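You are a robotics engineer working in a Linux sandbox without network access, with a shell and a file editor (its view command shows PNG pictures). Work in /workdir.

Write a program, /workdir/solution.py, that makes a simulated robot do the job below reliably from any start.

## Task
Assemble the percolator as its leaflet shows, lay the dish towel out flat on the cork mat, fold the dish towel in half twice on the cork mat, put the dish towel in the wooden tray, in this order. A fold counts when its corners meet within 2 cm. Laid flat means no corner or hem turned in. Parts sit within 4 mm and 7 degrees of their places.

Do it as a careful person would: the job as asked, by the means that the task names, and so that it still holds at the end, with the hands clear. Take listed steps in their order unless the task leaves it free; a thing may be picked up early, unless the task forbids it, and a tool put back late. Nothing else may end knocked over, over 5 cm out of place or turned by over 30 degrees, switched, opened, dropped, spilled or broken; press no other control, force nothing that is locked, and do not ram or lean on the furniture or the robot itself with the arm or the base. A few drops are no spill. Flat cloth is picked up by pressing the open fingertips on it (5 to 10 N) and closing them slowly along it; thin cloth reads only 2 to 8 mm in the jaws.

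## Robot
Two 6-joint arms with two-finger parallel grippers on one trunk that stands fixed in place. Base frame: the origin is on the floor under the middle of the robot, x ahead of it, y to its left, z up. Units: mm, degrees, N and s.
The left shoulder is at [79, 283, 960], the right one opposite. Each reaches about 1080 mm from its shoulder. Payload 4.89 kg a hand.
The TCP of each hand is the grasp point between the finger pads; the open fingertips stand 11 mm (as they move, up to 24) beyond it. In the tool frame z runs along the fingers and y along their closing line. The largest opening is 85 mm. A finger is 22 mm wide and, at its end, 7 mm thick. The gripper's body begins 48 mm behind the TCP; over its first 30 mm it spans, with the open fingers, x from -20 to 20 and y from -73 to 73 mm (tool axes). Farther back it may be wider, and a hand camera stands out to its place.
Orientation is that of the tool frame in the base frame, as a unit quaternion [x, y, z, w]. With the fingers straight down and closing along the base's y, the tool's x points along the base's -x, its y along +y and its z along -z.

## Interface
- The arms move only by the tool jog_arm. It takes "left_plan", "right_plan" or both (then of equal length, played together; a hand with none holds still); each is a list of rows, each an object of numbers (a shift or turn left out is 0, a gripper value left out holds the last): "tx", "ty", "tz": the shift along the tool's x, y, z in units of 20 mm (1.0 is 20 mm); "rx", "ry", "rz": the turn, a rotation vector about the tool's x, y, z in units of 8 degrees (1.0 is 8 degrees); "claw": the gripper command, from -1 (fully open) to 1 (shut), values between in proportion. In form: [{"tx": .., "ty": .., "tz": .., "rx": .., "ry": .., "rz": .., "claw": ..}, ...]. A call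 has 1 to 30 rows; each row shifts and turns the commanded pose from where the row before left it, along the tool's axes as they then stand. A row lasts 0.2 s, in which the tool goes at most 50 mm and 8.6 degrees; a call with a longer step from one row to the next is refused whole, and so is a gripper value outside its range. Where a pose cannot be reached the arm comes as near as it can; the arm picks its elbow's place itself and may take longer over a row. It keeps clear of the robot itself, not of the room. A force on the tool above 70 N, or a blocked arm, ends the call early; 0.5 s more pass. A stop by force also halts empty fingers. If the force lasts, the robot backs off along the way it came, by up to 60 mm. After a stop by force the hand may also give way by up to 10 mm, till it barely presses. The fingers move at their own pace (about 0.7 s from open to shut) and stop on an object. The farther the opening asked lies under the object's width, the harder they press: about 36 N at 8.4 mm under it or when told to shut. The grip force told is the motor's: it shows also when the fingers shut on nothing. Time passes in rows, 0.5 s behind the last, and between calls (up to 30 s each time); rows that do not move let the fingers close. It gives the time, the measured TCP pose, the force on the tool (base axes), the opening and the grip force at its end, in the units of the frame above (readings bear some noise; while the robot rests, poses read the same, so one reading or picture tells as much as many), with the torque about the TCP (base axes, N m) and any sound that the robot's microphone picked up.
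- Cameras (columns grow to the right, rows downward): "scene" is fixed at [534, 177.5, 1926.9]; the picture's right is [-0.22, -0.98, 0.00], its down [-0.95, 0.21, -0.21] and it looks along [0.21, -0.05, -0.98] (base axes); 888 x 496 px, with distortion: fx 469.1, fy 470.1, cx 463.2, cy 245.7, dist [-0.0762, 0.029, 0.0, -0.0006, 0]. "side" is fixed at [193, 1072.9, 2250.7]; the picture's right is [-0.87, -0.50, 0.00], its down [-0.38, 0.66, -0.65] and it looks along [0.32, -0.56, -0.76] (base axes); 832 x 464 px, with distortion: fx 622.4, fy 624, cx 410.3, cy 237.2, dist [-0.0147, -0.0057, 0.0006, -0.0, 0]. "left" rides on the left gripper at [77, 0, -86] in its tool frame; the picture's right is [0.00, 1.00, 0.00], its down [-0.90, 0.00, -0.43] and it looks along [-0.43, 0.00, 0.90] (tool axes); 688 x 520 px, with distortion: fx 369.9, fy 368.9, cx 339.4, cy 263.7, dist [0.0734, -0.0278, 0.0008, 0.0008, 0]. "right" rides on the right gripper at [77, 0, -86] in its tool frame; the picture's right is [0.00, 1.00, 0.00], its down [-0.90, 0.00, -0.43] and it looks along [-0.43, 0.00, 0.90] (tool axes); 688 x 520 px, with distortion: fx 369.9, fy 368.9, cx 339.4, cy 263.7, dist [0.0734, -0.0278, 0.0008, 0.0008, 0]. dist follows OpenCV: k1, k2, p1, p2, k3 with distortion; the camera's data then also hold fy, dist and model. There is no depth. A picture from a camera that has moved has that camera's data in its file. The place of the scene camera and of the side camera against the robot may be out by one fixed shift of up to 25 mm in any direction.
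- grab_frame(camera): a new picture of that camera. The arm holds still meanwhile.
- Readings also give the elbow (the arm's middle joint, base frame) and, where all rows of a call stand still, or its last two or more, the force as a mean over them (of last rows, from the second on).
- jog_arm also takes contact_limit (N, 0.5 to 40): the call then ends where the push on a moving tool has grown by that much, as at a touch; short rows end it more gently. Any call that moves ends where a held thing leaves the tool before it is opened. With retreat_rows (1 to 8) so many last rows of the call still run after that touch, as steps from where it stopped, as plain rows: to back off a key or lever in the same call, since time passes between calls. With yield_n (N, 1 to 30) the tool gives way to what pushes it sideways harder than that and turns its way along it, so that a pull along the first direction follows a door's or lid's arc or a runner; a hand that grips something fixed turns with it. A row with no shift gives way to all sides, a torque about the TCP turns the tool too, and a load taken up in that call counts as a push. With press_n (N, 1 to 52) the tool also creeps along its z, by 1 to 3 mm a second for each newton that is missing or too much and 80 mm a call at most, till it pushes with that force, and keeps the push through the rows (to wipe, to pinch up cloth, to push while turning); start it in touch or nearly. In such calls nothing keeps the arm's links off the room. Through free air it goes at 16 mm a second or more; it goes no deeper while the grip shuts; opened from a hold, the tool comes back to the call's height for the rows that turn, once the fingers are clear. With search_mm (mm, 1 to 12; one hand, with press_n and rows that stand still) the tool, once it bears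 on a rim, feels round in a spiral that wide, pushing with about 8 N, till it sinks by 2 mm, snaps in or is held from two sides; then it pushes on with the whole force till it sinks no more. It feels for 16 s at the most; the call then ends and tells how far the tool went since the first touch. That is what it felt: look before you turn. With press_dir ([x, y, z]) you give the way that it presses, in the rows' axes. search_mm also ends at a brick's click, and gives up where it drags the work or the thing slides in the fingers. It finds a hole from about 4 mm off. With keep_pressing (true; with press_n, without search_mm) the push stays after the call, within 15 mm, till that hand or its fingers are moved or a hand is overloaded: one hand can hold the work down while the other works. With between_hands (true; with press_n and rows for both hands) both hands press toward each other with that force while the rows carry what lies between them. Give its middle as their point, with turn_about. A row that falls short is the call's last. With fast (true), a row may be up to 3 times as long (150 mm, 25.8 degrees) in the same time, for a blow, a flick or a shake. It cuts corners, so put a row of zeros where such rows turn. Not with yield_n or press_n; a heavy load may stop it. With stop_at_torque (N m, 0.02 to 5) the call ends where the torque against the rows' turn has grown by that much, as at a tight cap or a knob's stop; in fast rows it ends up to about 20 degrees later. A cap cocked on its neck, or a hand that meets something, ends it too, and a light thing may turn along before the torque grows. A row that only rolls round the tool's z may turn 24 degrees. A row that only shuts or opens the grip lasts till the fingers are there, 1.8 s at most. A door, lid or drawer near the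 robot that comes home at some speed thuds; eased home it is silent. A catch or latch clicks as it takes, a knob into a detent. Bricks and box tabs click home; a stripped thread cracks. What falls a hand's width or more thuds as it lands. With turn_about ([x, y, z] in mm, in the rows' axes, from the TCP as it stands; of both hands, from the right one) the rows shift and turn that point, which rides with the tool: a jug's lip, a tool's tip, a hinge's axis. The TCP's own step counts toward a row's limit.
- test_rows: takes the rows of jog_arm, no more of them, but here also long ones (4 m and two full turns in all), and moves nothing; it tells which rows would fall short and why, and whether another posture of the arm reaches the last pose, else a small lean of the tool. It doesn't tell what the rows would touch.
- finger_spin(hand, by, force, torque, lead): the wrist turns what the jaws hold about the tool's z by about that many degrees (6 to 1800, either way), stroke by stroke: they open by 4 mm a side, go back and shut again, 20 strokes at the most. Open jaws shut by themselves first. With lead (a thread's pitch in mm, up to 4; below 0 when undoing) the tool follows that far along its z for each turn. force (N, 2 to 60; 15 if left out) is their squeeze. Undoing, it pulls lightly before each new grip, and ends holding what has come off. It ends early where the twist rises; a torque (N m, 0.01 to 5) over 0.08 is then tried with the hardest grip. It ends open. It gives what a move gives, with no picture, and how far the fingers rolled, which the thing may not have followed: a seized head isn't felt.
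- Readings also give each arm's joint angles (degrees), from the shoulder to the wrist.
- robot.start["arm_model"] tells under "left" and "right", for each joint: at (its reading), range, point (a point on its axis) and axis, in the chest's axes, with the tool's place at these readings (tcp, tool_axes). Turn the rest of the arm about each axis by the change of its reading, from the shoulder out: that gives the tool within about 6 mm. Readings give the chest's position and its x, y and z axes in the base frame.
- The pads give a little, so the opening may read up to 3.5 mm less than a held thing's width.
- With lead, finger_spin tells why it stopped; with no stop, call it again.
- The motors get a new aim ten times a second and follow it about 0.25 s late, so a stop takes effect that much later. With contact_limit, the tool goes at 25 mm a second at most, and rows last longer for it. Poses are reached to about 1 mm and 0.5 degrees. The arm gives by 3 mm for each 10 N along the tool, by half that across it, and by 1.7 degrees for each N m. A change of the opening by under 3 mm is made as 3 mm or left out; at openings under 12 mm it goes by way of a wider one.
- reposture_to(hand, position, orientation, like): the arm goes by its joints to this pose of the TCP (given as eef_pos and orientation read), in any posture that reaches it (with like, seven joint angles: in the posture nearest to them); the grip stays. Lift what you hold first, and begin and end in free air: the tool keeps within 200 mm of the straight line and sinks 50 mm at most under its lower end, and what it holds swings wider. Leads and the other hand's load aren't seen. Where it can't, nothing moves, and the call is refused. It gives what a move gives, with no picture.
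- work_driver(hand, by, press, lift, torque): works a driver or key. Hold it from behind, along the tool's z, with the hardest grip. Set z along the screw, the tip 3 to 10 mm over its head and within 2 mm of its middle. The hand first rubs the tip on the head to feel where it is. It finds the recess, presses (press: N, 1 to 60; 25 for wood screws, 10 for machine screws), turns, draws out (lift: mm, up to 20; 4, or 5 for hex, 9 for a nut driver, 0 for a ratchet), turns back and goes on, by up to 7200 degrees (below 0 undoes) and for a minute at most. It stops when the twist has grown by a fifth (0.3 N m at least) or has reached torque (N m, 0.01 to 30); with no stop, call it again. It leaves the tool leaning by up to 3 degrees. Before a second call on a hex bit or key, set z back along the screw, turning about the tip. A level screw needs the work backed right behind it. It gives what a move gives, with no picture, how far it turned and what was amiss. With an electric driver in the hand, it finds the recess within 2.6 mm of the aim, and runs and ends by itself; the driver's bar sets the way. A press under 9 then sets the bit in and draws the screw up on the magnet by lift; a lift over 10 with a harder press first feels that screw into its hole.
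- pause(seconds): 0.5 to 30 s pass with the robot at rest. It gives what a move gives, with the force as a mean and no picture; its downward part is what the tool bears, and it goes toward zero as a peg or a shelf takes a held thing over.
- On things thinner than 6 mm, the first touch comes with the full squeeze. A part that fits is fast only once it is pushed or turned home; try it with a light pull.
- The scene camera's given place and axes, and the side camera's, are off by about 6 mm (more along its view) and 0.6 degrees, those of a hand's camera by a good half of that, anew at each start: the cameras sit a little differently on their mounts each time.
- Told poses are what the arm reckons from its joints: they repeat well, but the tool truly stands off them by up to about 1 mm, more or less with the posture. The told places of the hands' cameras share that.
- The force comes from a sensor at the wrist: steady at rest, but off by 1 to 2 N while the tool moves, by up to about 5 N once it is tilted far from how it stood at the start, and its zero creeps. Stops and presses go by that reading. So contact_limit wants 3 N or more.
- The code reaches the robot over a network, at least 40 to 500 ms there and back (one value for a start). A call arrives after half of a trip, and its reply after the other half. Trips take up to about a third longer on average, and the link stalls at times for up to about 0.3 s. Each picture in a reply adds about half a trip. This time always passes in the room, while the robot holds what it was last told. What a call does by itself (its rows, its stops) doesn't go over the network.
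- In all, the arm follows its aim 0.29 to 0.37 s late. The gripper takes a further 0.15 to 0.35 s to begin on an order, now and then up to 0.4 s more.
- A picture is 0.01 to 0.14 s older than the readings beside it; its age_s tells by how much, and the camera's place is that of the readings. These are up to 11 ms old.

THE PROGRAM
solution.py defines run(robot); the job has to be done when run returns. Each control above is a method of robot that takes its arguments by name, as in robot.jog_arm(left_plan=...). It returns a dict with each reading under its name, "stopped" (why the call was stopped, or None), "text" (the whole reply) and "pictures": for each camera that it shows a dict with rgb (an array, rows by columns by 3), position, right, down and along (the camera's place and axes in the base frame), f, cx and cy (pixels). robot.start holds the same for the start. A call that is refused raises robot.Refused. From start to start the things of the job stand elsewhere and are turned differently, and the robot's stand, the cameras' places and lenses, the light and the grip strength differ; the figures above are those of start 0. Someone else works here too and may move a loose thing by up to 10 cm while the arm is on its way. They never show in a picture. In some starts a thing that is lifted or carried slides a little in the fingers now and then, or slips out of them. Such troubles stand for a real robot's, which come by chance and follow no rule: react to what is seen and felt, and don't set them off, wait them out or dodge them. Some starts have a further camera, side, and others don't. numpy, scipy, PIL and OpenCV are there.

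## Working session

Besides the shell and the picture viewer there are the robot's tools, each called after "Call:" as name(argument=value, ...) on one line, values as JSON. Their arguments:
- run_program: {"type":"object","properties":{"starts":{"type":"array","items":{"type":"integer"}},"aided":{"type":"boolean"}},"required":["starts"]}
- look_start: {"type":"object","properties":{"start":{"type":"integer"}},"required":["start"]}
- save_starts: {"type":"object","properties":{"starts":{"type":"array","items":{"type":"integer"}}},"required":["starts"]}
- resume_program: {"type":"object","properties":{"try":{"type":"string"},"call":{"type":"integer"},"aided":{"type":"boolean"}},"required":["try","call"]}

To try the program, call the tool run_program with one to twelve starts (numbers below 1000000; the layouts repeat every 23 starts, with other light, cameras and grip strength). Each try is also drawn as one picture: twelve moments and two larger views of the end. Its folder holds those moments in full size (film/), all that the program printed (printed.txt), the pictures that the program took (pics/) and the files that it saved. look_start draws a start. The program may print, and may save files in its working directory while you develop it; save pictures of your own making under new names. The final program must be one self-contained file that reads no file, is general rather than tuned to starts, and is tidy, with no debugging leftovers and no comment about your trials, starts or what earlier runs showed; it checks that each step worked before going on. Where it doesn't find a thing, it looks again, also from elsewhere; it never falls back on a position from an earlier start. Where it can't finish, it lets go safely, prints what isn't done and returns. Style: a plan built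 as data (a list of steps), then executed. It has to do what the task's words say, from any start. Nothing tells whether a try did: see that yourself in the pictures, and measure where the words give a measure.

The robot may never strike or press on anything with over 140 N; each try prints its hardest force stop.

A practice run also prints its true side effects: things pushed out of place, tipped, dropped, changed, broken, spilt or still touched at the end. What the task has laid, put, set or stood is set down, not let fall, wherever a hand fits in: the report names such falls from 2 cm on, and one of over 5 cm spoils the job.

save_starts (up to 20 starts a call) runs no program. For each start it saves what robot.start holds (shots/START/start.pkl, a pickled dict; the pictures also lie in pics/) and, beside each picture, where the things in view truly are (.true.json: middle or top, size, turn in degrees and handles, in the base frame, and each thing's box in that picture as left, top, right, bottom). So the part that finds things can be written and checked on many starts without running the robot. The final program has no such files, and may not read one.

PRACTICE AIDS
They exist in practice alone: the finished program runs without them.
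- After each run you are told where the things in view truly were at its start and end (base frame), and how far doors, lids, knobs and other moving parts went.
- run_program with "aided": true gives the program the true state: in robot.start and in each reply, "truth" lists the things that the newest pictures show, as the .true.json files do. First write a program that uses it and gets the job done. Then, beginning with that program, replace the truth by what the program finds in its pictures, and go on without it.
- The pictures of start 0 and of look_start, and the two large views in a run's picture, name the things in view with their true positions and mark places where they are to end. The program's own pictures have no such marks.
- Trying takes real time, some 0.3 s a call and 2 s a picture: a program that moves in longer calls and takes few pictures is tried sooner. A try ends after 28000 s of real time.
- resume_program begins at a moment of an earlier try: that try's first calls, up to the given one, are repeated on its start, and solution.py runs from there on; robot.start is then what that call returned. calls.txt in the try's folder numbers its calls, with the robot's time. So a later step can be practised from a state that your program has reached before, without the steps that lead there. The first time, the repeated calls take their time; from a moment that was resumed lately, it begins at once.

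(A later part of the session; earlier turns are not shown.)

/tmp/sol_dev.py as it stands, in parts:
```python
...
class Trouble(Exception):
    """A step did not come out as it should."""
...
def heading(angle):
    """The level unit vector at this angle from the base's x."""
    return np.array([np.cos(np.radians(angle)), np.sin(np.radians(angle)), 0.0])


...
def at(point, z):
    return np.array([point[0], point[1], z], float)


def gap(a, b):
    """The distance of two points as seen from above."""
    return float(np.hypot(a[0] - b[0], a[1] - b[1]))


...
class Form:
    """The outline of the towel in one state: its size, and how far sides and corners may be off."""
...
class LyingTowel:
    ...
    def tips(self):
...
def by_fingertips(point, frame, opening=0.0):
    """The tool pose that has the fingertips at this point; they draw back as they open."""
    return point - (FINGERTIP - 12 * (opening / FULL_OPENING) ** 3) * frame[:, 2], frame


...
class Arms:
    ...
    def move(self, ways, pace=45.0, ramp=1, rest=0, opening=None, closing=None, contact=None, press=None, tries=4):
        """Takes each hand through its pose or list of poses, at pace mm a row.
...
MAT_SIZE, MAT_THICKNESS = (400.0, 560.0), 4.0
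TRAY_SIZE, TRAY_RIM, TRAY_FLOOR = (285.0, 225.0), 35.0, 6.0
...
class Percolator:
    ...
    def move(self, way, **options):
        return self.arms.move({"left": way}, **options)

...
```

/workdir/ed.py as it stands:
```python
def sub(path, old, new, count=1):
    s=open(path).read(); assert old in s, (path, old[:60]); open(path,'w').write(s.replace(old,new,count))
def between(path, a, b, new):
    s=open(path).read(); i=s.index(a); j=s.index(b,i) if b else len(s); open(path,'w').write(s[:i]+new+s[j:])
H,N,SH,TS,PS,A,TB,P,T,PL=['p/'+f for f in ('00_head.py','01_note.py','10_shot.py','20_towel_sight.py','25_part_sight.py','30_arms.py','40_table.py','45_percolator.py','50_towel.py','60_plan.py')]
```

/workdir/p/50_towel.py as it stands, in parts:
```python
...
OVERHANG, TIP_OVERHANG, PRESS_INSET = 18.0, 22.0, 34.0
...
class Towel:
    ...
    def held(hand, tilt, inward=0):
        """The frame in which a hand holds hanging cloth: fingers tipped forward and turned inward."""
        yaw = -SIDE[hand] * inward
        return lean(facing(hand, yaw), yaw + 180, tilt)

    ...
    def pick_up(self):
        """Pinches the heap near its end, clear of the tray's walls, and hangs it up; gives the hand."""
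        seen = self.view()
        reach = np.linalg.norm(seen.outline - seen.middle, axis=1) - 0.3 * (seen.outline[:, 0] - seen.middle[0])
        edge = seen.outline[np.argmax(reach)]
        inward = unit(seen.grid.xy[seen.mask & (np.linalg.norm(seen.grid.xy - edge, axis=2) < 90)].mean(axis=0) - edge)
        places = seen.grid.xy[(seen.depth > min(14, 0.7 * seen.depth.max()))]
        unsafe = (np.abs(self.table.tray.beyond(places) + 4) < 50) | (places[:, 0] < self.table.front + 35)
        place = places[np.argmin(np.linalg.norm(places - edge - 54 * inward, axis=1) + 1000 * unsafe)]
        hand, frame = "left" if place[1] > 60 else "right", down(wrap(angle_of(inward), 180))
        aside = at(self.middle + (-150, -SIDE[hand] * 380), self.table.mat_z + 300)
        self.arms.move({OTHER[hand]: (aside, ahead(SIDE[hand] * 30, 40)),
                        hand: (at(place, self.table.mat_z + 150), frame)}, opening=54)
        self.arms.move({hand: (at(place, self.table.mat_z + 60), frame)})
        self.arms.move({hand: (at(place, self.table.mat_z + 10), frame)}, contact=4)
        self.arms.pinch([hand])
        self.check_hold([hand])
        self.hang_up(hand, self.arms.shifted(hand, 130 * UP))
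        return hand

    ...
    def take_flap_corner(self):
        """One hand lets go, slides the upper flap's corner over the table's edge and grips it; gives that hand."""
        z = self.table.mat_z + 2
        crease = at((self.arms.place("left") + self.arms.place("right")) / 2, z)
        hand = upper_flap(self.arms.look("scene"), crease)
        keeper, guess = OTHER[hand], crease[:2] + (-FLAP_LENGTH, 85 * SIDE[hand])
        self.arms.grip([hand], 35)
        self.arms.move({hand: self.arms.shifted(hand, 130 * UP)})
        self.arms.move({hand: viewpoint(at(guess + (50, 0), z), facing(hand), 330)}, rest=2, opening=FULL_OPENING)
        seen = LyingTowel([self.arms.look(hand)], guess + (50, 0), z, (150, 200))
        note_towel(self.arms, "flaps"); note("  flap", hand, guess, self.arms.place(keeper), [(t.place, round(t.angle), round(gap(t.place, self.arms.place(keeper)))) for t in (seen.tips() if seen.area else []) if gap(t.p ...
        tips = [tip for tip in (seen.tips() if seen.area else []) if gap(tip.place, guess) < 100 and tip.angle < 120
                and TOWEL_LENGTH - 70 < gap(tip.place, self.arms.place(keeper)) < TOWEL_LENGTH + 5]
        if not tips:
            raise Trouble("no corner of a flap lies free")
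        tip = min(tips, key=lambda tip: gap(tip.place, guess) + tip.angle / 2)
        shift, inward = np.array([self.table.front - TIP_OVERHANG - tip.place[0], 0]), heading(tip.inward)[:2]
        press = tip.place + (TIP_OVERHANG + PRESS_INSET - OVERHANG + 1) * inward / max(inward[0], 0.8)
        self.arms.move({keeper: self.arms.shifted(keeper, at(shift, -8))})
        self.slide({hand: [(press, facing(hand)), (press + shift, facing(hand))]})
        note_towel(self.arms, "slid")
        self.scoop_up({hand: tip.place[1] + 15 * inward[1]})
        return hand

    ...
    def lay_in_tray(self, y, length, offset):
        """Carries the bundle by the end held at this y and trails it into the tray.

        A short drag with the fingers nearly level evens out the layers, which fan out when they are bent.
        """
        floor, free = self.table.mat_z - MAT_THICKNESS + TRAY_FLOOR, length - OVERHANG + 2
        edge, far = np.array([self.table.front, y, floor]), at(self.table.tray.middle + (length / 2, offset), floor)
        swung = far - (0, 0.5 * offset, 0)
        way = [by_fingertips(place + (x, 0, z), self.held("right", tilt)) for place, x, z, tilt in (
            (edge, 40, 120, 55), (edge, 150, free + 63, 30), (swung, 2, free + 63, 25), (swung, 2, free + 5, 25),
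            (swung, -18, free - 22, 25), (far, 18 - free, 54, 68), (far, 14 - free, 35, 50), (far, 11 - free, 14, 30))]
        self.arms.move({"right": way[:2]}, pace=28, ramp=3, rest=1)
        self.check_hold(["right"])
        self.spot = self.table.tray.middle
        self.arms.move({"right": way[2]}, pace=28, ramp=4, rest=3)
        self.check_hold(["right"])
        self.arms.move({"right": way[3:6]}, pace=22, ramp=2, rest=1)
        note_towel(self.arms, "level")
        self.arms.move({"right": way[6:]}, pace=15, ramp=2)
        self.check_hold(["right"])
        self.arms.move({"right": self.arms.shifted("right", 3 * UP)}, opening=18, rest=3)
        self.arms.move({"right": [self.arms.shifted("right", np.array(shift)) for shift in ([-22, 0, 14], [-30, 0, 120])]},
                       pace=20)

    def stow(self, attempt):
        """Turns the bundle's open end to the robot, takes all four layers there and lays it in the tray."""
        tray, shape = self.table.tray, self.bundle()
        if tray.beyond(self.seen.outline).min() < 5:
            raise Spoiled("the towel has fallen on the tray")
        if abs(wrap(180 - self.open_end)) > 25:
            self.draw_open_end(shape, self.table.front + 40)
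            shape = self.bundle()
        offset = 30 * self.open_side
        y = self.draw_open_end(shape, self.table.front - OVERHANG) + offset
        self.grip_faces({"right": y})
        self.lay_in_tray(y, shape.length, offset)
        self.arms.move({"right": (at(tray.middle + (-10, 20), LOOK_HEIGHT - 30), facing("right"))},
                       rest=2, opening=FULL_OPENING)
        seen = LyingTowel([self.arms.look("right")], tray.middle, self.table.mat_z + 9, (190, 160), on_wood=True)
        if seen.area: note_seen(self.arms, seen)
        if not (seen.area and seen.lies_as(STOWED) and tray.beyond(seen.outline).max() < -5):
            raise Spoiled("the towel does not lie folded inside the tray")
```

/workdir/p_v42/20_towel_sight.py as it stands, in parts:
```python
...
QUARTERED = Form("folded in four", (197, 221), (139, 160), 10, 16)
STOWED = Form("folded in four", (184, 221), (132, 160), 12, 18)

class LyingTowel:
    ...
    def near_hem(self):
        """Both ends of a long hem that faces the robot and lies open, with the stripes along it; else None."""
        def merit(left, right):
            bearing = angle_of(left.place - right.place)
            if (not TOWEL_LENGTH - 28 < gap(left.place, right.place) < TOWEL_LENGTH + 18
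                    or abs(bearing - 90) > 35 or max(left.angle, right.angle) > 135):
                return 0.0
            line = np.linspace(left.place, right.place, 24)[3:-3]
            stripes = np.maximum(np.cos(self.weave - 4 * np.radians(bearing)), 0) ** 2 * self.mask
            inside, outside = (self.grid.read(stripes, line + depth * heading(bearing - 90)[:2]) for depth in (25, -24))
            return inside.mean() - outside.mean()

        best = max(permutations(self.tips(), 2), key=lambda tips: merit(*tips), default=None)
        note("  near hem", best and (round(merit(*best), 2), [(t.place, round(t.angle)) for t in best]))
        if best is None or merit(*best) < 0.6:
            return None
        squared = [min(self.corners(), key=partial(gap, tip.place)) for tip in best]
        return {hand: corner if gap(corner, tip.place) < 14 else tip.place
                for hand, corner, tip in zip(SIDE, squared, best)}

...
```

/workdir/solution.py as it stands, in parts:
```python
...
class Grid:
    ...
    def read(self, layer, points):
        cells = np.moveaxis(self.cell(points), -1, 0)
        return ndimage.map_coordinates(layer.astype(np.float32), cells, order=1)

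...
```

```bash
cd /workdir && rm -rf p_v43 && cp -r p p_v43 && python3 - <<'EOF'
from ed import *
# 1. stow
between(T, '''        A short drag with the fingers nearly level evens out''', '''        self.arms.move({"right": way[:2]}, pace=28''',
'''        The hand keeps the cloth taut all the way down, so that no layer sags and tucks its corner under.
        """
        floor, free = self.table.mat_z - MAT_THICKNESS + TRAY_FLOOR, length - OVERHANG + 2
        edge, far = np.array([self.table.front, y, floor]), at(self.table.tray.middle + (length / 2, offset), floor)
        way = [by_fingertips(place + (x, -swing * offset, z), self.held("right", tilt)) for place, x, swing, z, tilt in (
            (edge, 40, 0, 120, 55), (edge, 150, 0, free + 63, 30), (far, 18, 0.5, free + 63, 25),
            (far, 18, 0.5, free + 8, 25), (far, -8, 0.48, free - 8, 28), (far, -48, 0.35, free - 32, 35),
            (far, -108, 0.2, free - 77, 50), (far, 18 - free, 0, 54, 68), (far, 14 - free, 0, 35, 50),
            (far, 11 - free, 0, 14, 30))]
''')
sub(T, 'self.arms.move({"right": way[3:6]}, pace=22', 'self.arms.move({"right": way[3:8]}, pace=22')
sub(T, 'self.arms.move({"right": way[6:]}, pace=15', 'self.arms.move({"right": way[8:]}, pace=15')
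sub(T, 'offset = 30 * self.open_side', 'offset = 42 * self.open_side')
sub(TS, 'STOWED = Form("folded in four", (184, 221), (132, 160), 12, 18)', 'STOWED = Form("folded in four", (184, 221), (120, 160), 14, 18)')
# 2. flap corner
sub(T, 'if gap(tip.place, guess) < 100 and tip.angle < 120', 'if gap(tip.place, guess) < 135 and tip.angle < 120')
sub(T, 'if gap(t.place, guess) < 130])', 'if gap(t.place, guess) < 160])')
# 3. near hem
sub(TS, '''            line = np.linspace(left.place, right.place, 24)[3:-3]
''', '''            if np.mean((cloth - left.place) @ heading(bearing + 90)[:2] > 10) > 0.05:
                return 0.0
            line = np.linspace(left.place, right.place, 24)[3:-3]
''')
sub(TS, '''        best = max(permutations(self.tips(), 2)''', '''        cloth = self.grid.xy[self.mask]
        best = max(permutations(self.tips(), 2)''')
# 4. pick up
sub(T, '''        places = seen.grid.xy[(seen.depth > min(14, 0.7 * seen.depth.max()))]
''', '''        inside = seen.depth > min(14, 0.7 * seen.depth.max())
        places = seen.grid.xy[inside & (seen.grid.xy[..., 0] > self.table.front + 12)]
        if not len(places):
            raise Trouble("the towel does not lie on the table")
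''')
EOF
sed -n 272,292p p/50_towel.py; cat p/60_plan.py; cat t_fr.py; cat mock3.py | head -60
```

```text
        self.draw_over_edge(lift, self.middle[1], span, end, 18, cornered)
        self.release(heading(0), 9)

    def unfold_flaps(self):
        """Lifts the upper flap's long hem high, so that the lower flap falls open, and lays the towel down."""
        hand = self.take_flap_corner()
        keeper, span = OTHER[hand], TOWEL_LENGTH - 34
        lift = [{hand: self.raised(hand), keeper: self.arms.shifted(keeper, np.array([-30, 0, 100]))},
                self.holding_line(self.table.front + 50, self.middle[1], 480, span, 25, [keeper]),
                self.holding_line(self.table.front - 35, self.middle[1], 470, span, 15, [keeper])]
        self.lay_by_hem(lift, span, [keeper])

    def open_hem(self):
        """The ends of the near hem, if the towel lies open enough to be taken by it; else None."""
        if self.view().area < 0.6 * TOWEL_LENGTH * TOWEL_WIDTH:
            return None
        self.draw_in()
        seen = self.view()
        if seen.lies_as(ROUGHLY_FLAT) and abs(seen.rectangle().bearing) > 55:
            return seen.ends(near=True)
        return seen.near_hem()


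# ---------------------------------------------------------------- the plan

@dataclass(eq=False)
class Step:
    """One piece of the job; act does it and checks it, and let_go frees the hands when that fails."""
    aim: str
    act: Callable
    let_go: Callable
    tries: int
    begin_again_at: object = None
    failures: int = 0


def make_plan(arms):
    table = Table(arms)
    percolator, towel = Percolator(arms, table), Towel(arms, table)
    spreading = Step("lay the dish towel out flat on the cork mat", towel.spread, towel.let_go, 9)
    if V.get('towel'): return [Step("find", table.survey, None, 1), spreading, Step("fold the dish towel in half", towel.fold_once, towel.let_go, 5, spreading), Step("fold the dish towel in half again", towel.fold_again, towel.let_go, 5, spreading), Step("put the dish towel in the wooden tray", towel.stow, towel.let_go, 5, spreading)]
    return [
        Step("find the cork mat and the tray", table.survey, partial(arms.withdraw, LOOK_HEIGHT), 3),
        *(Step(f"fit the {part.name}", partial(percolator.fit, part), percolator.let_go, 8) for part in PARTS),
        spreading,
        Step("fold the dish towel in half", towel.fold_once, towel.let_go, 5, spreading),
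        Step("fold the dish towel in half again", towel.fold_again, towel.let_go, 5, spreading),
        Step("put the dish towel in the wooden tray", towel.stow, towel.let_go, 5, spreading),
    ]


def execute(plan):
    """Works through the steps, trying again where one fails; gives the steps that are left undone."""
    index = 0
    while index < len(plan):
        step = plan[index]
        note("STEP", step.aim, step.failures)
        if _t.time() - note_state.t0 > V.get('limit', 4500): break
        try:
            step.act(step.failures)
            index += 1
        except Trouble as trouble:
            if not V: print(f"Could not {step.aim}: {trouble}.")
            note("TROUBLE", trouble)
            step.failures += 1
            try:
                step.let_go()
            except Trouble as hitch:
                print(f"While letting go: {hitch}.")
                note("TROUBLE2", hitch)
            if isinstance(trouble, Spoiled):
                index = plan.index(step.begin_again_at)
            if step.failures >= step.tries:
                break
    return plan[index:]


def run(robot):
    undone = execute(make_plan(Arms(robot)))
    note("END", [step.aim for step in undone])
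    print("Not done: " + "; ".join(step.aim for step in undone) if undone else "The job is done.")
from views import *
import sys
for pre in sys.argv[1:]:
  for d in sorted(glob.glob(f'runs/{pre}_start*')):
    run=d[5:]; out=[]
    for n,sh,mid,z in views(run)[:6]:
        t=S.LyingTowel(sh,mid,z)
        if t.area<.6*121300 or t.lies_as(S.ROUGHLY_FLAT): continue
        h=t.near_hem()
        if h is None: out.append('a%d none'%(t.area/1213)); continue
        al=S.unit(h['left']-h['right']); inw=np.array([al[1],-al[0]]); dd=(t.grid.xy[t.mask]-h['left'])@inw
        out.append('a%d front %.3f max %d b%d'%(t.area/1213,(dd<-10).sum()/121300,-dd.min(),S.angle_of(al)))
    print(run,*out,sep=' | ')
from mock import *
S.note=lambda *a:None; S.note_seen=lambda *a:None
Real=S.LyingTowel
def synth(poly,mid,half=(290,400)):
    t=Real.__new__(Real); t.grid=g=S.Grid(mid,*half,1.0); m=np.zeros(g.shape,np.uint8)
    cv2.fillPoly(m,[g.cell(np.array(poly,float))[:,::-1].round().astype(np.int32)],1); t.mask=m>0; t.area=float(m.sum())
    t.outline=g.place(S.border(t.mask)); t.middle=g.xy[t.mask].mean(axis=0); t.depth=S.ndimage.distance_transform_edt(t.mask); t.whole=True; t.weave=np.zeros(g.shape); return t
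rect=lambda m,*a:S.Rectangle(np.array(m,float),*a).corners()
for my in (-110,-10,90):
  for flap in (1,-1):
    r=Fake(); A=S.Arms(r); A.look=lambda h:None; T=S.Table(A); T.mat=S.Rectangle(np.array([810.,my]),0,400,560); T.mat_z=744; T.front=588; T.tray=S.Rectangle(np.array([790.,my-423]),0,285,225); W=S.Towel(A,T)
    def low(hand):
        g=S.at(A.place(S.OTHER[hand]),1020)
        for i,d in ((35,400),(55,300),(15,300)): A.move({hand:W.level_view(hand,g,i,d)},opening=85)
        return g
    W.lowest_corner=low; y0=my-40; side=1 if my-45>0 else -1
    flaps=[(850,y0+253),(850,y0-253),(850-239,y0+flap*85)]
    Q=[lambda:rect((800,my),30,250,120),lambda:flaps,lambda:rect(W.middle-(50,0),88,412,293),lambda:rect(W.middle,88,412,293),lambda:rect(W.middle,90,412,293)+np.array([[0,1],[0,1],[0,-1],[0,-1]])*0,
       lambda:rect(W.spot,0,296,208),lambda:rect((570+148,W.spot[1]),0,296,208),lambda:rect(W.spot,90,208,150),lambda:rect(W.spot,5,208,150),lambda:rect(T.tray.middle,0,208,150)]
    A.look=lambda h:h; S.drift=lambda *a:np.zeros(2); S.upper_flap=lambda *a:'left' if flap==1 else 'right'; S.LyingTowel=lambda shots,mid,z,half=(290,400),on_wood=0:synth(Q.pop(0)(),mid,half)
    print(my,flap)
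    for f in (W.spread,W.fold_once,W.fold_again,W.stow):
        f(0)
        if f==W.spread or flap==1: r.report(f.__name__)
    A.move({'left':W.hang_pose('left'),'right':W.level_view('right',S.at(W.middle,1050),35,300)}); r.w['left']=3.; W.let_go(); r.report('lower'); assert not Q
```

```bash
cd /workdir && cat p/00_head.py p/30_arms.py p/40_table.py
```

```text
"""Assembles the percolator, then spreads the dish towel, folds it twice and puts it in the tray.

All lengths are in mm and all angles in degrees, in the robot's base frame.
"""
from collections.abc import Callable
from dataclasses import dataclass
from functools import partial
from itertools import combinations, permutations

import cv2
import numpy as np
from scipy import ndimage
from scipy.optimize import least_squares
from scipy.spatial.transform import Rotation

SIDE = {"left": 1, "right": -1}
OTHER = {"left": "right", "right": "left"}
UP = np.array([0.0, 0.0, 1.0])


class Trouble(Exception):
    """A step did not come out as it should."""


class Spoiled(Trouble):
    """What earlier steps had achieved is lost."""


# ---------------------------------------------------------------- geometry

def unit(v):
    v = np.asarray(v, float)
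    return v / np.linalg.norm(v)


def heading(angle):
    """The level unit vector at this angle from the base's x."""
    return np.array([np.cos(np.radians(angle)), np.sin(np.radians(angle)), 0.0])


def angle_of(v):
    return float(np.degrees(np.arctan2(v[1], v[0])))


def wrap(angle, period=360):
    return (angle + period / 2) % period - period / 2


def at(point, z):
    return np.array([point[0], point[1], z], float)


def gap(a, b):
    """The distance of two points as seen from above."""
    return float(np.hypot(a[0] - b[0], a[1] - b[1]))


def turn(axis, angle):
    return Rotation.from_rotvec(unit(axis) * angle, degrees=True).as_matrix()


def down(yaw=0.0):
    """Fingers straight down; at yaw 0 they close along y and the camera is on the robot's side."""
    return turn(UP, yaw) @ np.diag([-1.0, 1.0, -1.0])


def lean(frame, toward, angle):
    """The tool frame tipped so that the wrist moves toward this bearing."""
    return turn(np.cross(UP, heading(toward)), angle) @ frame


def ahead(yaw, tilt):
    """Fingers raised by tilt from straight down toward the bearing yaw, the camera under them."""
    return lean(down(yaw), yaw + 180, tilt)



# ---------------------------------------------------------------- the arms

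SHOULDER = {hand: np.array([60.0, 420.0 * side, 960.0]) for hand, side in SIDE.items()}
FINGERTIP = 23.0
FULL_OPENING = 85.0
UPPER_ARM, FOREARM, LONGEST_STRETCH, SHARPEST_BEND = 425.0, 392.0, 804.0, 269.0


def arm_plane(hand, place, frame):
    """For a tool pose: the bearing of the arm's plane, the arm's stretch in it and the wrist's bend."""
    wrist = place - 242 * frame[:, 2] - SHOULDER[hand]
    bearing = angle_of(wrist) + SIDE[hand] * np.degrees(np.arcsin(min(1.0, 133.5 / np.hypot(*wrist[:2]))))
    onward = unit(np.cross(frame[:, 2], heading(bearing + 90)))
    forearm_end = wrist - 100 * onward
    out, up = forearm_end @ heading(bearing), forearm_end[2]
    stretch = np.hypot(out, up)
    elbow = np.arccos(np.clip((stretch ** 2 + FOREARM ** 2 - UPPER_ARM ** 2) / (2 * stretch * FOREARM), -1, 1))
    return bearing, stretch, np.degrees(np.arctan2(out, up) + elbow + np.arctan2(onward[2], onward @ heading(bearing)))


def by_fingertips(point, frame, opening=0.0):
    """The tool pose that has the fingertips at this point; they draw back as they open."""
    return point - (FINGERTIP - 12 * (opening / FULL_OPENING) ** 3) * frame[:, 2], frame


def within_reach(hand, place, frame):
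    """The pose, tipped about the fingertips toward the shoulder as little as the arm's length asks."""
    toward = angle_of(SHOULDER[hand] - place + 242 * frame[:, 2])
    for angle in range(51):
        pose = by_fingertips(place + FINGERTIP * frame[:, 2], lean(frame, toward, angle))
        if arm_plane(hand, *pose)[1] <= LONGEST_STRETCH:
            return pose
    raise Trouble(f"the {hand} hand cannot reach {np.round(place)}")


def pose_values(hand, place, frame):
    """A pose as place, lean and yaw, the yaw counted so that the wrist never rolls through its stop."""
    axis = np.cross(frame[:, 2], UP)
    swing = axis * np.arctan2(np.linalg.norm(axis), -frame[2, 2]) / max(np.linalg.norm(axis), 1e-9)
    yaw = angle_of(-Rotation.from_rotvec(-swing).apply(frame[:, 0]))
    bearing = arm_plane(hand, place, frame)[0]
    return [*place, *swing, bearing + wrap(yaw - bearing)]


def poses_along(keys, marks):
    """The places and turns at these fractional indices into a list of pose values."""
    values = np.stack([np.interp(marks, np.arange(len(keys)), column) for column in np.transpose(keys)], axis=1)
    yaws = Rotation.from_rotvec(np.outer(np.radians(values[:, 6]), UP))
    return values[:, :3], Rotation.from_rotvec(values[:, 3:6]) * yaws * Rotation.from_matrix(down())


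def steps_along(keys, marks):
    """The shifts and turns from each mark to the next, in the tool's axes."""
    places, turns = poses_along(keys, marks)
    back = turns[:-1].inv()
    return back.apply(np.diff(places, axis=0)), (back * turns[1:]).as_rotvec(degrees=True)


def claw(opening):
    return float(np.clip(1 - 2 * opening / FULL_OPENING, -1, 1))


class Arms:
    """Both arms, moved by poses in the base frame."""

    def __init__(self, robot):
        self.robot, self.state = robot, robot.start
        self.mounts = {camera: np.zeros(6) for camera in (*SIDE, "scene")}

    def place(self, hand):
        return np.array(self.state[hand + "_eef_pos"], float)

    def frame(self, hand):
        return Rotation.from_quat(self.state[hand + "_orientation"]).as_matrix()

    def opening(self, hand):
        return float(self.state[hand + "_width"])

    def shifted(self, hand, shift):
        return self.place(hand) + shift, self.frame(hand)

    def look(self, camera):
        shot = Shot(self.robot.grab_frame(camera=camera)["pictures"][camera], camera, self.mounts[camera])
        if camera in SIDE:
            shot.mask_fingers(self.opening(camera))
        return shot

    def jog(self, rows, **options):
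        """Plays rows for one hand or both; tells whether the robot cut the call short."""
        try:
            self.state = self.robot.jog_arm(**{hand + "_plan": plan for hand, plan in rows.items()}, **options)
        except self.robot.Refused as refusal:
            raise Trouble(f"a move was refused ({refusal})")
        note_state(self)
        return bool(self.state["stopped"])

    def move(self, ways, pace=45.0, ramp=1, rest=0, opening=None, closing=None, contact=None, press=None, tries=4):
        """Takes each hand through its pose or list of poses, at pace mm a row.

        ramp rows ease the start and the end, and rest rows let things settle. The fingers go to opening
        at once, or to closing evenly along the way. With contact (N) the move ends at a touch, and the
        result tells whether it did. With press (N) the fingertips bear on what is under them all the way.
        """
        ways = {hand: way if isinstance(way, list) else [way] for hand, way in ways.items()}
        keys = {}
        for hand, way in ways.items():
            poses = [within_reach(hand, *pose) for pose in way]
            keys[hand] = [pose_values(hand, *pose) for pose in [self.shifted(hand, 0)] + poses]
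        legs = len(next(iter(keys.values()))) - 1
        fine = np.linspace(0, legs, 20 * legs + 1)
        costs = [np.linalg.norm(part, axis=1) / limit for values in keys.values()
                 for part, limit in zip(steps_along(values, fine), (pace, 8.2))]
        spent = np.concatenate([[0], np.cumsum(np.max(costs, axis=0) + 1e-6)])
        speeds = np.convolve(np.ones(int(np.ceil(spent[-1]))), np.ones(ramp))
        marks = np.interp(np.concatenate([[0], np.cumsum(speeds)]) / speeds.sum() * spent[-1], spent, fine)
        rows = {}
        for hand, values in keys.items():
            shifts, turns = steps_along(values, marks)
            numbers = np.vstack([np.zeros((3 if press else 0, 6)), np.hstack([shifts / 20, turns / 8]), np.zeros((rest, 6))])
            rows[hand] = [dict(zip(("tx", "ty", "tz", "rx", "ry", "rz"), row)) for row in numbers.tolist()]
            if opening is not None:
                rows[hand][0]["claw"] = claw(opening)
            if closing is not None:
                for row, stage in zip(rows[hand], np.linspace(self.opening(hand), closing, len(numbers) + 1)[1:]):
                    row["claw"] = claw(stage)
        options = {name: value for name, value in (("contact_limit", contact), ("press_n", press)) if value}
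        for first in range(0, len(numbers), 30):
            if self.jog({hand: plan[first:first + 30] for hand, plan in rows.items()}, **options):
                if contact is not None:
                    return True
                if "left the tool" not in self.state["stopped"] or tries == 1:
                    raise Trouble(f"a move was stopped ({self.state['stopped']})")
                places = {hand: poses_along(values, fine)[0] for hand, values in keys.items()}
                off = sum(np.linalg.norm(places[hand] - self.place(hand), axis=1) for hand in keys)
                leg = min(int(fine[np.argmin(off)]), legs - 1)
                rest_of_ways = {hand: way[leg:] for hand, way in ways.items()}
                return self.move(rest_of_ways, pace, ramp, rest, opening, closing, None, press, tries - 1)
        for hand, values in keys.items():
            if np.linalg.norm(self.place(hand) - values[-1][:3]) > 25:
                raise Trouble(f"the {hand} hand fell short of {np.round(values[-1][:3])}")
        return False

    def grip(self, hands, opening):
        self.jog({hand: [{"claw": claw(opening)}] for hand in hands})

    def pinch(self, hands, force=8):
        """Presses the open fingertips on cloth and shuts them slowly along it."""
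        for _ in range(4):
            opening = max(13.0, *(self.opening(hand) for hand in hands))
            stages = [*np.linspace(opening, 13, int(opening / 6))[1:], 0, 0, 0, 0]
            rows = [{"tx": 0.0}] + [{"claw": claw(stage), "tx": 0.002 * (-1) ** k} for k, stage in enumerate(stages)]
            if not self.jog({hand: rows for hand in hands}, press_n=force):
                return

    def withdraw(self, height):
        """Draws hands that are below a height back along their fingers, then up to it."""
        ways = {}
        for hand in SIDE:
            place, frame = self.shifted(hand, -45 * self.frame(hand)[:, 2])
            if place[2] < height:
                ways[hand] = [(place, frame), (at(place, height), frame)]
        if ways:
            self.move(ways)


# ---------------------------------------------------------------- the table

MAT_SIZE, MAT_THICKNESS = (400.0, 560.0), 4.0
TRAY_SIZE, TRAY_RIM, TRAY_FLOOR = (285.0, 225.0), 35.0, 6.0
REACH_MIDDLE = np.array([790.0, 0.0])
LOOK_HEIGHT = 1090.0


def facing(hand, yaw=0.0):
    """Fingers down and closing toward the bearing yaw, the camera on the hand's own side."""
    return down(yaw - 90 * SIDE[hand])


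class Table:
    """The work top with the cork mat and the tray, measured with the hand cameras."""

    def __init__(self, arms):
        self.arms = arms
        self.mat = self.mat_z = self.front = self.tray = None

    def overview(self, middle, height=LOOK_HEIGHT):
        """Two pictures from above, one from each side of a middle, as far as the arms reach across."""
        x = np.clip(middle[0] - 20, 600, 840)
        self.arms.move({hand: (np.array([x, side * max(side * middle[1] + 128, -130), height]), facing(hand))
                        for hand, side in SIDE.items()}, rest=2, opening=FULL_OPENING)
        return [self.arms.look(hand) for hand in SIDE]

    def find_mat(self, shots, middle):
        grid = Grid(middle, 330, 480, 2.0)
        view = mosaic(shots, grid, self.mat_z)
        score, middle, bearing = find_rectangle(view, grid, MAT_SIZE, view.brown, view.green)
        note("mat", round(score, 2), middle, bearing, self.mat_z)
        if score < 0.3:
            raise Trouble("the cork mat is not in view")
        self.mat = Rectangle(middle, bearing, *MAT_SIZE)

    def find_front(self, shots):
        """The table's front edge: where its top ends between the mat and the robot."""
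        grid = Grid(self.mat.middle - (MAT_SIZE[0] / 2 + 40, 0), 60, 200, 1.0)
        view = mosaic(shots, grid, self.mat_z - MAT_THICKNESS)
        rise = np.diff(view.green.mean(axis=1))
        row = int(np.argmax(ndimage.uniform_filter1d(rise, 5)))
        if rise[max(row - 4, 0):row + 5].sum() < 0.4:
            raise Trouble("the table's front edge is not in view")
        self.front = grid.place([row + 0.5, 0])[0]
        note("front", self.front)

    def survey(self, attempt):
        """Finds the mat, then calibrates both hand cameras and the mat's height on its grain."""
        middle = REACH_MIDDLE + (0, (0, 120, -120)[attempt % 3])
        shots = self.overview(middle - (40, 0)) + self.overview(middle + (40, 0))
        agreement, self.mat_z = max(cork_height(*shots[k::2], middle) for k in (0, 1))
        note("cork", self.mat_z, agreement)
        if agreement < 0.3:
            raise Trouble("no cork is in view")
        self.find_mat(shots, middle)
        for yaw, tilt, distance in ((-55, 0, 270), (0, 22, 270), (0, -15, 330), (55, 0, 270)):
            self.arms.move({hand: viewpoint(at(self.mat.middle + (-60, 190 * side), self.mat_z),
                                            ahead(yaw * side, tilt), distance) for hand, side in SIDE.items()}, rest=2)
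            shots += [self.arms.look(hand) for hand in SIDE]
        self.mat_z = calibrate(shots, self.arms.mounts, self.mat.middle, self.mat_z)
        self.find_mat(shots, self.mat.middle)
        self.find_front(shots)
        self.tray = self.find_tray()

    def find_tray(self):
        """The rim of the tray beside the mat."""
        rim = self.mat_z - MAT_THICKNESS + TRAY_RIM
        middle = self.mat.middle - (20, (MAT_SIZE[1] + TRAY_SIZE[1]) / 2 + 30)
        for shift in ((0, 0), (-60, -80), (60, -80), (0, 0)):
            target = at(middle + shift, rim)
            self.arms.move({"right": viewpoint(target + (25, 0, 0), ahead(0, 18), 380)}, rest=2, opening=FULL_OPENING)
            grid = Grid(target, 260, 260, 2.0)
            view = Layers(self.arms.look("right"), grid, rim)
            wood = view.seen & ~view.green & (view.yellow > -0.3) & (self.mat.beyond(grid.xy) > 8)
            score, found, bearing = find_rectangle(view, grid, TRAY_SIZE, wood, view.seen & ~wood)
            note("tray", round(score, 2), found, bearing)
            if score > 0.5 and gap(found, target) < 50:
                return Rectangle(found, bearing, *TRAY_SIZE)
            if score > 0.3:
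                middle = found - shift
        raise Trouble("the wooden tray was not found")
```

```bash
cd /workdir && ./mk.sh x/once.py && python3 mock3.py 2>&1 | tail -30; cat x/once.py; cat final.py; cat p/01_note.py | head -80
```

```text
1725 solution.py
-110 1
spread t116 {'lroll': 98.06, 'lstretch': 801.89, 'lbend': 256.91, 'l-sing': -0.66, 'rroll': 115.85, 'rstretch': 803.63, 'rbend': 264.21, 'r-sing': -0.55, '-gap': -256.0}
fold_once t143 {'lroll': 73.18, 'lstretch': 802.46, 'lbend': 115.68, 'l-sing': -0.89, 'rroll': 81.55, 'rstretch': 802.94, 'rbend': 117.31, 'r-sing': -0.82, '-gap': -241.0}
fold_again t166 {'lroll': 83.64, 'lstretch': 803.3, 'lbend': 262.49, 'l-sing': -0.89, 'rroll': 83.31, 'rstretch': 803.39, 'rbend': 265.57, 'r-sing': -0.98, '-gap': -164.0}
stow t216 {'lroll': 89.84, 'lstretch': 742.43, 'lbend': 103.88, 'l-sing': -1.0, '-gap': -191.0, 'rroll': 111.71, 'rstretch': 755.3, 'rbend': 244.49, 'r-sing': -0.61}
lower t220 {'lroll': 89.88, 'lstretch': 800.8, 'lbend': 125.12, 'l-sing': -0.99, 'rroll': 104.12, 'rstretch': 675.73, 'rbend': 188.91, 'r-sing': -0.71, '-gap': -474.0}
-110 -1
spread t116 {'lroll': 98.06, 'lstretch': 803.87, 'lbend': 256.91, 'l-sing': -0.67, 'rroll': 115.85, 'rstretch': 803.64, 'rbend': 266.15, 'r-sing': -0.55, '-gap': -256.0}
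lower t220 {'lroll': 89.88, 'lstretch': 803.3, 'lbend': 262.49, 'l-sing': -0.89, 'rroll': 111.71, 'rstretch': 803.39, 'rbend': 265.57, 'r-sing': -0.61, '-gap': -164.0}
-10 1
spread t116 {'lroll': 99.84, 'lstretch': 803.63, 'lbend': 266.47, 'l-sing': -0.62, 'rroll': 112.52, 'rstretch': 803.23, 'rbend': 264.13, 'r-sing': -0.6, '-gap': -256.0}
fold_once t142 {'lroll': 73.18, 'lstretch': 802.46, 'lbend': 127.3, 'l-sing': -0.89, 'rroll': 81.55, 'rstretch': 802.94, 'rbend': 117.31, 'r-sing': -0.82, '-gap': -241.0}
fold_again t165 {'lroll': 83.64, 'lstretch': 803.3, 'lbend': 262.49, 'l-sing': -0.89, 'rroll': 83.31, 'rstretch': 803.39, 'rbend': 265.57, 'r-sing': -0.98, '-gap': -164.0}
stow t216 {'lroll': 100.47, 'lstretch': 742.07, 'lbend': 104.19, 'l-sing': -1.0, '-gap': -256.0, 'rroll': 111.71, 'rstretch': 755.3, 'rbend': 246.91, 'r-sing': -0.61}
lower t220 {'lroll': 100.06, 'lstretch': 803.51, 'lbend': 118.11, 'l-sing': -0.99, 'rroll': 95.97, 'rstretch': 670.71, 'rbend': 196.26, 'r-sing': -0.85, '-gap': -444.0}
-10 -1
spread t116 {'lroll': 99.84, 'lstretch': 803.59, 'lbend': 266.47, 'l-sing': -0.62, 'rroll': 112.52, 'rstretch': 802.42, 'rbend': 265.38, 'r-sing': -0.6, '-gap': -256.0}
lower t219 {'lroll': 100.47, 'lstretch': 803.51, 'lbend': 262.49, 'l-sing': -0.89, 'rroll': 111.71, 'rstretch': 803.39, 'rbend': 265.57, 'r-sing': -0.61, '-gap': -164.0}
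90 1
spread t115 {'lroll': 115.0, 'lstretch': 803.84, 'lbend': 265.38, 'l-sing': -0.56, 'rroll': 98.49, 'rstretch': 803.94, 'rbend': 266.5, 'r-sing': -0.66, '-gap': -256.0}
fold_once t141 {'lroll': 81.55, 'lstretch': 802.98, 'lbend': 117.31, 'l-sing': -0.82, 'rroll': 73.18, 'rstretch': 802.46, 'rbend': 128.04, 'r-sing': -0.89, '-gap': -241.0}
fold_again t164 {'lroll': 83.31, 'lstretch': 803.39, 'lbend': 265.57, 'l-sing': -0.98, 'rroll': 83.64, 'rstretch': 803.3, 'rbend': 262.49, 'r-sing': -0.89, '-gap': -164.0}
stow t209 {'lroll': 110.88, 'lstretch': 745.92, 'lbend': 104.14, 'l-sing': -1.0, '-gap': -256.0, 'rroll': 99.11, 'rstretch': 764.39, 'rbend': 267.37, 'r-sing': -0.9}
lower t214 {'lroll': 110.33, 'lstretch': 785.17, 'lbend': 120.01, 'l-sing': -0.97, 'rroll': 87.94, 'rstretch': 680.14, 'rbend': 198.27, 'r-sing': -0.93, '-gap': -419.0}
90 -1
spread t115 {'lroll': 115.0, 'lstretch': 803.81, 'lbend': 264.1, 'l-sing': -0.56, 'rroll': 98.49, 'rstretch': 803.94, 'rbend': 266.5, 'r-sing': -0.66, '-gap': -256.0}
lower t214 {'lroll': 110.88, 'lstretch': 803.39, 'lbend': 265.57, 'l-sing': -0.82, 'rroll': 99.11, 'rstretch': 803.3, 'rbend': 267.37, 'r-sing': -0.89, '-gap': -164.0}
V.update(limit=4200)
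import glob,re,ast
out=[]
for f in sorted(glob.glob('p/*.py')):
    if '01_note' in f: continue
    for l in open(f).read().split('\n')[:-1]:
        s=l.strip()
        if s.startswith(('note(','note_','if seen.area: note',"if V.get(",'if _t.time()')): continue
        out.append(l.replace('if not V: ',''))
txt=re.sub(r'\n{4,}','\n\n\n','\n'.join(out)).rstrip()+'\n'
assert not re.search(r'\bnote|\bV\b\.|RND|truth',txt)
ast.parse(txt); open('solution.py','w').write(txt)
print(len(txt.split('\n')),'lines; longest',max(map(len,txt.split('\n'))))


def note(*a):
    import sys
    if 'dev' in sys.modules: print(*a)
    else:
        with np.printoptions(precision=1, suppress=True, linewidth=250), open('log.txt', 'a') as f: print(*a, file=f)


def note_state(arms):
    import time, inspect
    L = arms.state
    who = [f.function for f in inspect.stack(0)[2:12] if f.function not in ('move', 'jog')][0]
    note(' .', who, 'r%.0f' % (time.time() - note_state.t0), 't%.0f' % L['time_s'], (L['stopped'] or '')[:70],
         *[f"{h[0]}{np.round(L[h+'_eef_pos']).astype(int).tolist()} w{L[h+'_width']}".replace(', ', ',') for h in SIDE])
import time as _t
note_state.t0 = _t.time()


def note_towel(arms, tag):
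    for t in arms.state.get('truth', []):
        if t['name'] == 'dish towel':
            C = np.array(t['own_corners']); far = max(np.linalg.norm(a - b) for a in C for b in C)
            note('TOWEL', tag, str(C.astype(int).tolist()).replace(', ', ','), t['lies_open'], t['top_z'], 'spread %.0f' % far)
            return C
    note('TOWEL', tag, 'no truth')

import random
RND = random.SystemRandom()
V = {}


def note_parts(arms, part, tag):
    out = []
    for t in arms.state.get('truth', []):
        if t['name'] == part.name: out.append(f"{np.round(t['centre']).astype(int).tolist()} tilt {t['tilt']} z {t['foot_top_z'][0]:.0f}")
    for t in arms.state.get('truth', []):
        if t['name'] == 'coffee pot': out.append('pot %s' % np.round(np.array(t['centre'][:2]) - 11.5 * heading(t['yaw'])[:2], 1).tolist())
    note('PART', part.name, tag, *out)


def note_seen(arms, seen):
    shape = seen.rectangle(); d = np.abs(shape.beyond(seen.outline))
    C = note_towel(arms, "view")
    extra = ''
    if C is not None:
        extra = 'sides %s' % [round(np.linalg.norm(C[a] - C[b])) for a, b in ((0, 1), (1, 2), (2, 3), (3, 0), (0, 2), (1, 3))]
    note("  seen", shape.middle.round(), "b%.0f %.0fx%.0f stray %.1f/%.0f area %.2f" % (shape.bearing, shape.length, shape.width, np.percentile(d, 97), d.max(), seen.area / 121300), 'blunt', np.round(seen.bluntness()).astype(int), seen.whole, extra)
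```

```bash
cd /workdir && cat p/45_percolator.py
```

```text
# ---------------------------------------------------------------- assembling the percolator

@dataclass(frozen=True)
class Part:
    """A round part: its edges as (radius, height), the neck it is gripped by and how high it sits in the pot."""
    name: str
    circles: tuple
    height: float
    neck: float = 0.0
    grip_depth: float = 0.0
    play: float = 12.0
    seat: float = 0.0


POT = Part("coffee pot", ((43, 114.5), (40.7, 115)), 115)
STEM = Part("pump stem", ((37, 2), (37, 2), (4, 126.3)), 128, 8, 26, seat=4)
BASKET = Part("coffee basket", ((4.5, 36), (29.1, 36.2), (26.3, 35.7)), 36, 13, 16, play=7, seat=76)
SPREADER = Part("spreader plate", ((4.6, 12), (29.1, 2.5)), 12, 15, 8.5, seat=112)
LID = Part("coffee pot lid", ((45, 8.3), (37, 21), (12, 35.5)), 39, 24, 13, seat=109)
PARTS = (STEM, BASKET, SPREADER, LID)
STEM_TOP = ((4, 126.3), (8.3, 72.8))
CARRY_HEIGHT = 145.0


class Percolator:
    """Finding the parts and fitting them, with the left hand."""

    def __init__(self, arms, table):
        self.arms, self.table = arms, table
        self.pot = None
        self.way_back = []

    @property
    def top(self):
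        return self.table.mat_z - MAT_THICKNESS

    @property
    def middle(self):
        return self.table.mat.middle + (-10, 420)

    def move(self, way, **options):
        return self.arms.move({"left": way}, **options)

    def risen(self, height=CARRY_HEIGHT + FINGERTIP + 15):
        """The present pose, raised to where the fingers pass over everything."""
        return self.arms.shifted("left", max(0, self.top + height - self.arms.place("left")[2]) * UP)

    # -- looking

    def look_round(self, middle):
        shots = []
        for x in (-70, 80):
            self.move([self.risen(), viewpoint(at(middle + (x, 0), self.top), ahead(0, -12), 400)],
                      rest=2, opening=FULL_OPENING)
            shots.append(self.arms.look("left"))
        return shots

    @staticmethod
    def locate(shots, circles, near, reach, least=0.35):
        """Where a stack of circles stands, at the height of 'near' and within reach of it; else None."""
        score, place = find_circles(shots, circles, near[2], near, reach, 1.0) if reach > 10 else (1.0, near)
        if score > 0.8 * least:
            score, place = find_circles(shots, circles, near[2], place, min(reach, 8), 0.3)
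        note("  locate", circles[0], round(score, 2), place)
        return at(place, near[2]) if score > least else None

    def find_pot(self):
        """Finds the pot; gives the pictures that show it and the table round it."""
        for shift in ((0, 0), (40, -120), (40, 120)):
            shots = self.look_round(self.middle + shift)
            self.pot = self.locate(shots, POT.circles, at(self.middle + shift, self.top), 260, 0.45)
            if self.pot is not None:
                return shots
        raise Trouble("the coffee pot was not found")

    def in_pot(self, part):
        """Where the part's foot is, if it is seen on the pot; two slanting views give its height."""
        shots, bearing = [], arm_plane("left", self.pot, down())[0]
        place = self.pot + (part.seat + part.height + 75) * UP
        for yaw in (-45, 45):
            self.move([self.risen(), (place, down(bearing + yaw))], rest=2, opening=FULL_OPENING)
            shots.append(self.arms.look("left"))
        circles = STEM_TOP if part is STEM else part.circles
        heights = self.top + part.seat + np.arange(-1.5, 10, 1.5)
        fits = [(*find_circles(shots, circles, z, self.pot, 8, 0.4), z) for z in heights]
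        score, place, z = max(fits, key=lambda fit: fit[0])
        note("  in pot", np.array([f[0] for f in fits]) * 100, place - self.pot[:2], z - self.top - part.seat)
        note_parts(self.arms, part, "done")
        return at(place, z) if score > 0.42 else None

    def sits(self, part, foot):
        return foot is not None and foot[2] - self.top - part.seat < 2 and gap(foot, self.pot) < 9

    def find(self, part):
        """Where the part's foot is, on the table, on the mat or on the pot."""
        shots = self.find_pot()
        foot = self.locate(shots, part.circles, at(self.middle, self.top), 260, 0.55)
        note_parts(self.arms, part, "round")
        if foot is not None and gap(foot, self.pot) > 50:
            return at(foot, self.table.mat_z if self.table.mat.beyond(foot) < 0 else self.top)
        foot = self.in_pot(part)
        if foot is None:
            raise Trouble(f"the {part.name} was not found")
        return foot

    # -- handling

    @staticmethod
    def holding(part, foot, frame):
        """The tool pose that has a part by its neck."""
        return by_fingertips(foot + (part.height - part.grip_depth) * UP, frame)

    def holds(self, part):
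        return abs(self.arms.opening("left") - part.neck) < 2.5

    def frames(self, part, foot):
        """The tool frames for taking a part and for fitting it, tipped alike and no more than reach asks."""
        def reaches(point, frame):
            poses = (self.holding(part, point + z * UP, frame) for z in (0, self.top + CARRY_HEIGHT - point[2]))
            return all(arm_plane("left", *pose)[1] < LONGEST_STRETCH - 4 for pose in poses)

        bearing = arm_plane("left", self.pot, down())[0]
        distance = gap(foot, self.pot)
        toward_pot = np.clip(angle_of(self.pot - foot), -130, 130) if distance > 50 else bearing
        for tilt in range(16 if 50 < distance < 100 and part is not STEM else 0, 41, 2):
            for yaw in np.linspace(toward_pot, bearing, 5):
                if reaches(foot, ahead(yaw, tilt)) and reaches(self.pot, ahead(bearing, tilt)):
                    return ahead(yaw, tilt), ahead(bearing, tilt)
        raise Trouble(f"the {part.name} is out of reach")

    def take(self, part, foot):
        """Grips the part by its neck; gives where its foot is, and the frame in which to fit it."""
        circles = STEM_TOP if part is STEM and gap(foot, self.pot) < 50 else part.circles
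        for _ in range(4):
            frame, fitting = self.frames(part, foot)
            place, _ = self.holding(part, foot + (part.grip_depth + 28) * UP - 8 * at(frame[:, 0], 0), frame)
            self.move([self.risen(), (at(place, max(self.risen()[0][2], place[2])), frame), (place, frame)],
                      opening=part.neck + 14, rest=2)
            expected, foot = foot, self.locate([self.arms.look("left")], circles, foot, 30, 0.45)
            note_parts(self.arms, part, "hover")
            if foot is None:
                raise Trouble(f"the {part.name} is no longer where it was seen")
            if gap(foot, expected) < 4:
                break
        self.move(self.holding(part, foot + (part.grip_depth + 8) * UP, frame), opening=part.neck + part.play, rest=1)
        place, _ = self.holding(part, foot, frame)
        if self.move((place, frame), contact=5) and self.arms.place("left")[2] > place[2] + 6:
            raise Trouble(f"the fingers met something above the {part.name}'s neck")
        self.arms.grip(["left"], max(0, part.neck - 9))
        if not self.holds(part):
            raise Trouble(f"the fingers missed the {part.name}")
        self.way_back = [self.arms.shifted("left", (self.top + CARRY_HEIGHT - foot[2]) * UP), self.arms.shifted("left", 0)]
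        return foot, fitting

    def sink(self, search=None):
        """Presses gently along the upright till the held part sinks no further."""
        press = {"press_n": 5, "press_dir": (-UP @ self.arms.frame("left")).tolist()}
        if search:
            self.arms.jog({"left": [{"tx": 0.0}] * 4}, **{**press, "press_n": 8}, search_mm=search)
        for _ in range(6):
            before = self.arms.place("left")[2]
            self.arms.jog({"left": [{"tx": 0.0}] * 5}, **press)
            if before - self.arms.place("left")[2] < 1:
                return

    def insert(self, part, offset, frame):
        """Brings the held part, whose foot lies at offset in the tool's axes, to its seat; tells if it got there."""
        def foot():
            return self.arms.place("left") + self.arms.frame("left") @ offset

        def carrying(point, height):
            return at(point, self.top + height) - frame @ offset, frame

        self.move([self.arms.shifted("left", (self.top + CARRY_HEIGHT - foot()[2]) * UP),
                   carrying(self.pot + (0, 80, 0), CARRY_HEIGHT)], pace=35, ramp=3, rest=2)
        note_parts(self.arms, part, "beside")
        if not self.holds(part):
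            raise Trouble(f"the {part.name} slipped out of the fingers")
        shots = [self.arms.look("left")]
        held, pot = self.locate(shots, part.circles, foot(), 25, 0.3), self.locate(shots, POT.circles, self.pot, 120)
        if held is None or pot is None:
            raise Trouble(f"the {part.name} in the fingers, or the pot, is not seen")
        offset = (held - self.arms.place("left")) @ self.arms.frame("left")
        note("  offset", offset)
        self.pot = goal = pot
        if part in (BASKET, SPREADER):
            tip = self.locate(shots, STEM_TOP, pot + STEM.seat * UP, 6, 0.3)
            goal = pot if tip is None else tip
        entry = (POT.height if part in (STEM, LID) else STEM.seat + STEM.height) + 4
        self.move([carrying(goal, CARRY_HEIGHT), carrying(goal, entry)], pace=25, ramp=2, rest=1)
        for _ in range(3):
            note("  off", (goal - foot())[:2])
            if gap(goal, foot()) > 0.4:
                self.move(self.arms.shifted("left", at(goal - foot(), 0)), rest=1)
        note_parts(self.arms, part, "over")
        self.move(self.arms.shifted("left", (self.top + part.seat - 3 - foot()[2]) * UP), contact=4)
        for search in (None, 3, 5):
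            if not self.holds(part):
                raise Trouble(f"the {part.name} slipped out of the fingers")
            self.sink(search)
            above = foot()[2] - self.top - part.seat
            note("  above", round(above, 1), (goal - foot())[:2])
            if above < 2:
                break
        return above < 8

    def fit(self, part, attempt):
        foot = self.find(part)
        if self.sits(part, foot):
            return
        foot, frame = self.take(part, foot)
        offset = (foot - self.arms.place("left")) @ self.arms.frame("left")
        if not any(self.insert(part, offset, frame) for _ in range(3)):
            raise Trouble(f"the {part.name} would not go in")
        self.way_back = []
        self.arms.grip(["left"], part.neck + 7)
        if not self.sits(part, self.in_pot(part)):
            raise Trouble(f"the {part.name} does not sit in its place")

    def let_go(self):
        """Puts back a part that is still held, and lifts the hand clear."""
        if self.way_back and any(self.holds(part) for part in PARTS):
            above, (place, frame) = self.way_back
            self.move([self.risen(above[0][2] - self.top), above, (place + 12 * UP, frame)], pace=30, ramp=2)
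            self.move((place - 6 * UP, frame), contact=4)
        self.way_back = []
        self.arms.grip(["left"], min(FULL_OPENING, self.arms.opening("left") + 8))
        self.move(self.risen())
```

```bash
cd /workdir && python3 final.py && awk 'length>120{print FILENAME":"FNR": "$0}' solution.py; python3 - <<'EOF'
import ast,re
src=open('/workdir/solution.py').read()
t=ast.parse(src)
names=set()
for n in ast.walk(t):
    if isinstance(n,(ast.FunctionDef,ast.ClassDef)): names.add(n.name)
    if isinstance(n,(ast.Import,ast.ImportFrom)):
        for a in n.names: names.add(a.asname or a.name)
for n in t.body:
    if isinstance(n,ast.Assign):
        for x in ast.walk(n.targets[0]):
            if isinstance(x,ast.Name): names.add(x.id)
for n in sorted(names):
    if len(re.findall(r'\b'+n+r'\b',src))<2: print('unused',n)
# unused locals
for f in ast.walk(t):
    if isinstance(f,ast.FunctionDef):
        st={x.id for x in ast.walk(f) if isinstance(x,ast.Name) and isinstance(x.ctx,ast.Store)}
        ld={x.id for x in ast.walk(f) if isinstance(x,ast.Name) and isinstance(x.ctx,ast.Load)}
        args={a.arg for a in f.args.args}
        if (st|args)-ld-{'_','self'}: print(f.name,(st|args)-ld-{'_','self'})
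EOF
```

```text
1632 lines; longest 137
solution.py:705:             numbers = np.vstack([np.zeros((3 if press else 0, 6)), np.hstack([shifts / 20, turns / 8]), np.zeros((rest, 6))])
solution.py:978:         self.way_back = [self.arms.shifted("left", (self.top + CARRY_HEIGHT - foot[2]) * UP), self.arms.shifted("left", 0)]
solution.py:1446:         self.arms.move({hand: [self.arms.shifted(hand, 30 * way - (drop + 3) * UP), self.arms.shifted(hand, 38 * way + 80 * UP)]
solution.py:1465:             return {hand: by_fingertips(point + (1 if hand == far else -1) * reach / 2 * heading(bearing), frame) for hand in SIDE}
solution.py:1480:         self.arms.move(through([pair(station, 0, tilt) for station, tilt in zip(stations, (30, 30, 30, 30, 35))]), pace=30, ramp=2)
solution.py:1507:                           for part, height, tilt in zip((.12, .3, .5, .72, .9, 1), (45, 90, 118, 95, 50, 0), (55, 30, 5, -12, -12, -12))]
solution.py:1544:         way = [by_fingertips(place + (x, -swing * offset, z), self.held("right", tilt)) for place, x, swing, z, tilt in (
solution.py:1558:         self.arms.move({"right": [self.arms.shifted("right", np.array(shift)) for shift in ([-22, 0, 14], [-30, 0, 120])]},
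mosaic {'mask'}
find_rectangle {'view'}
fit {'attempt'}
spread {'attempt'}
fold_once {'attempt'}
fold_again {'attempt'}
stow {'attempt'}
```

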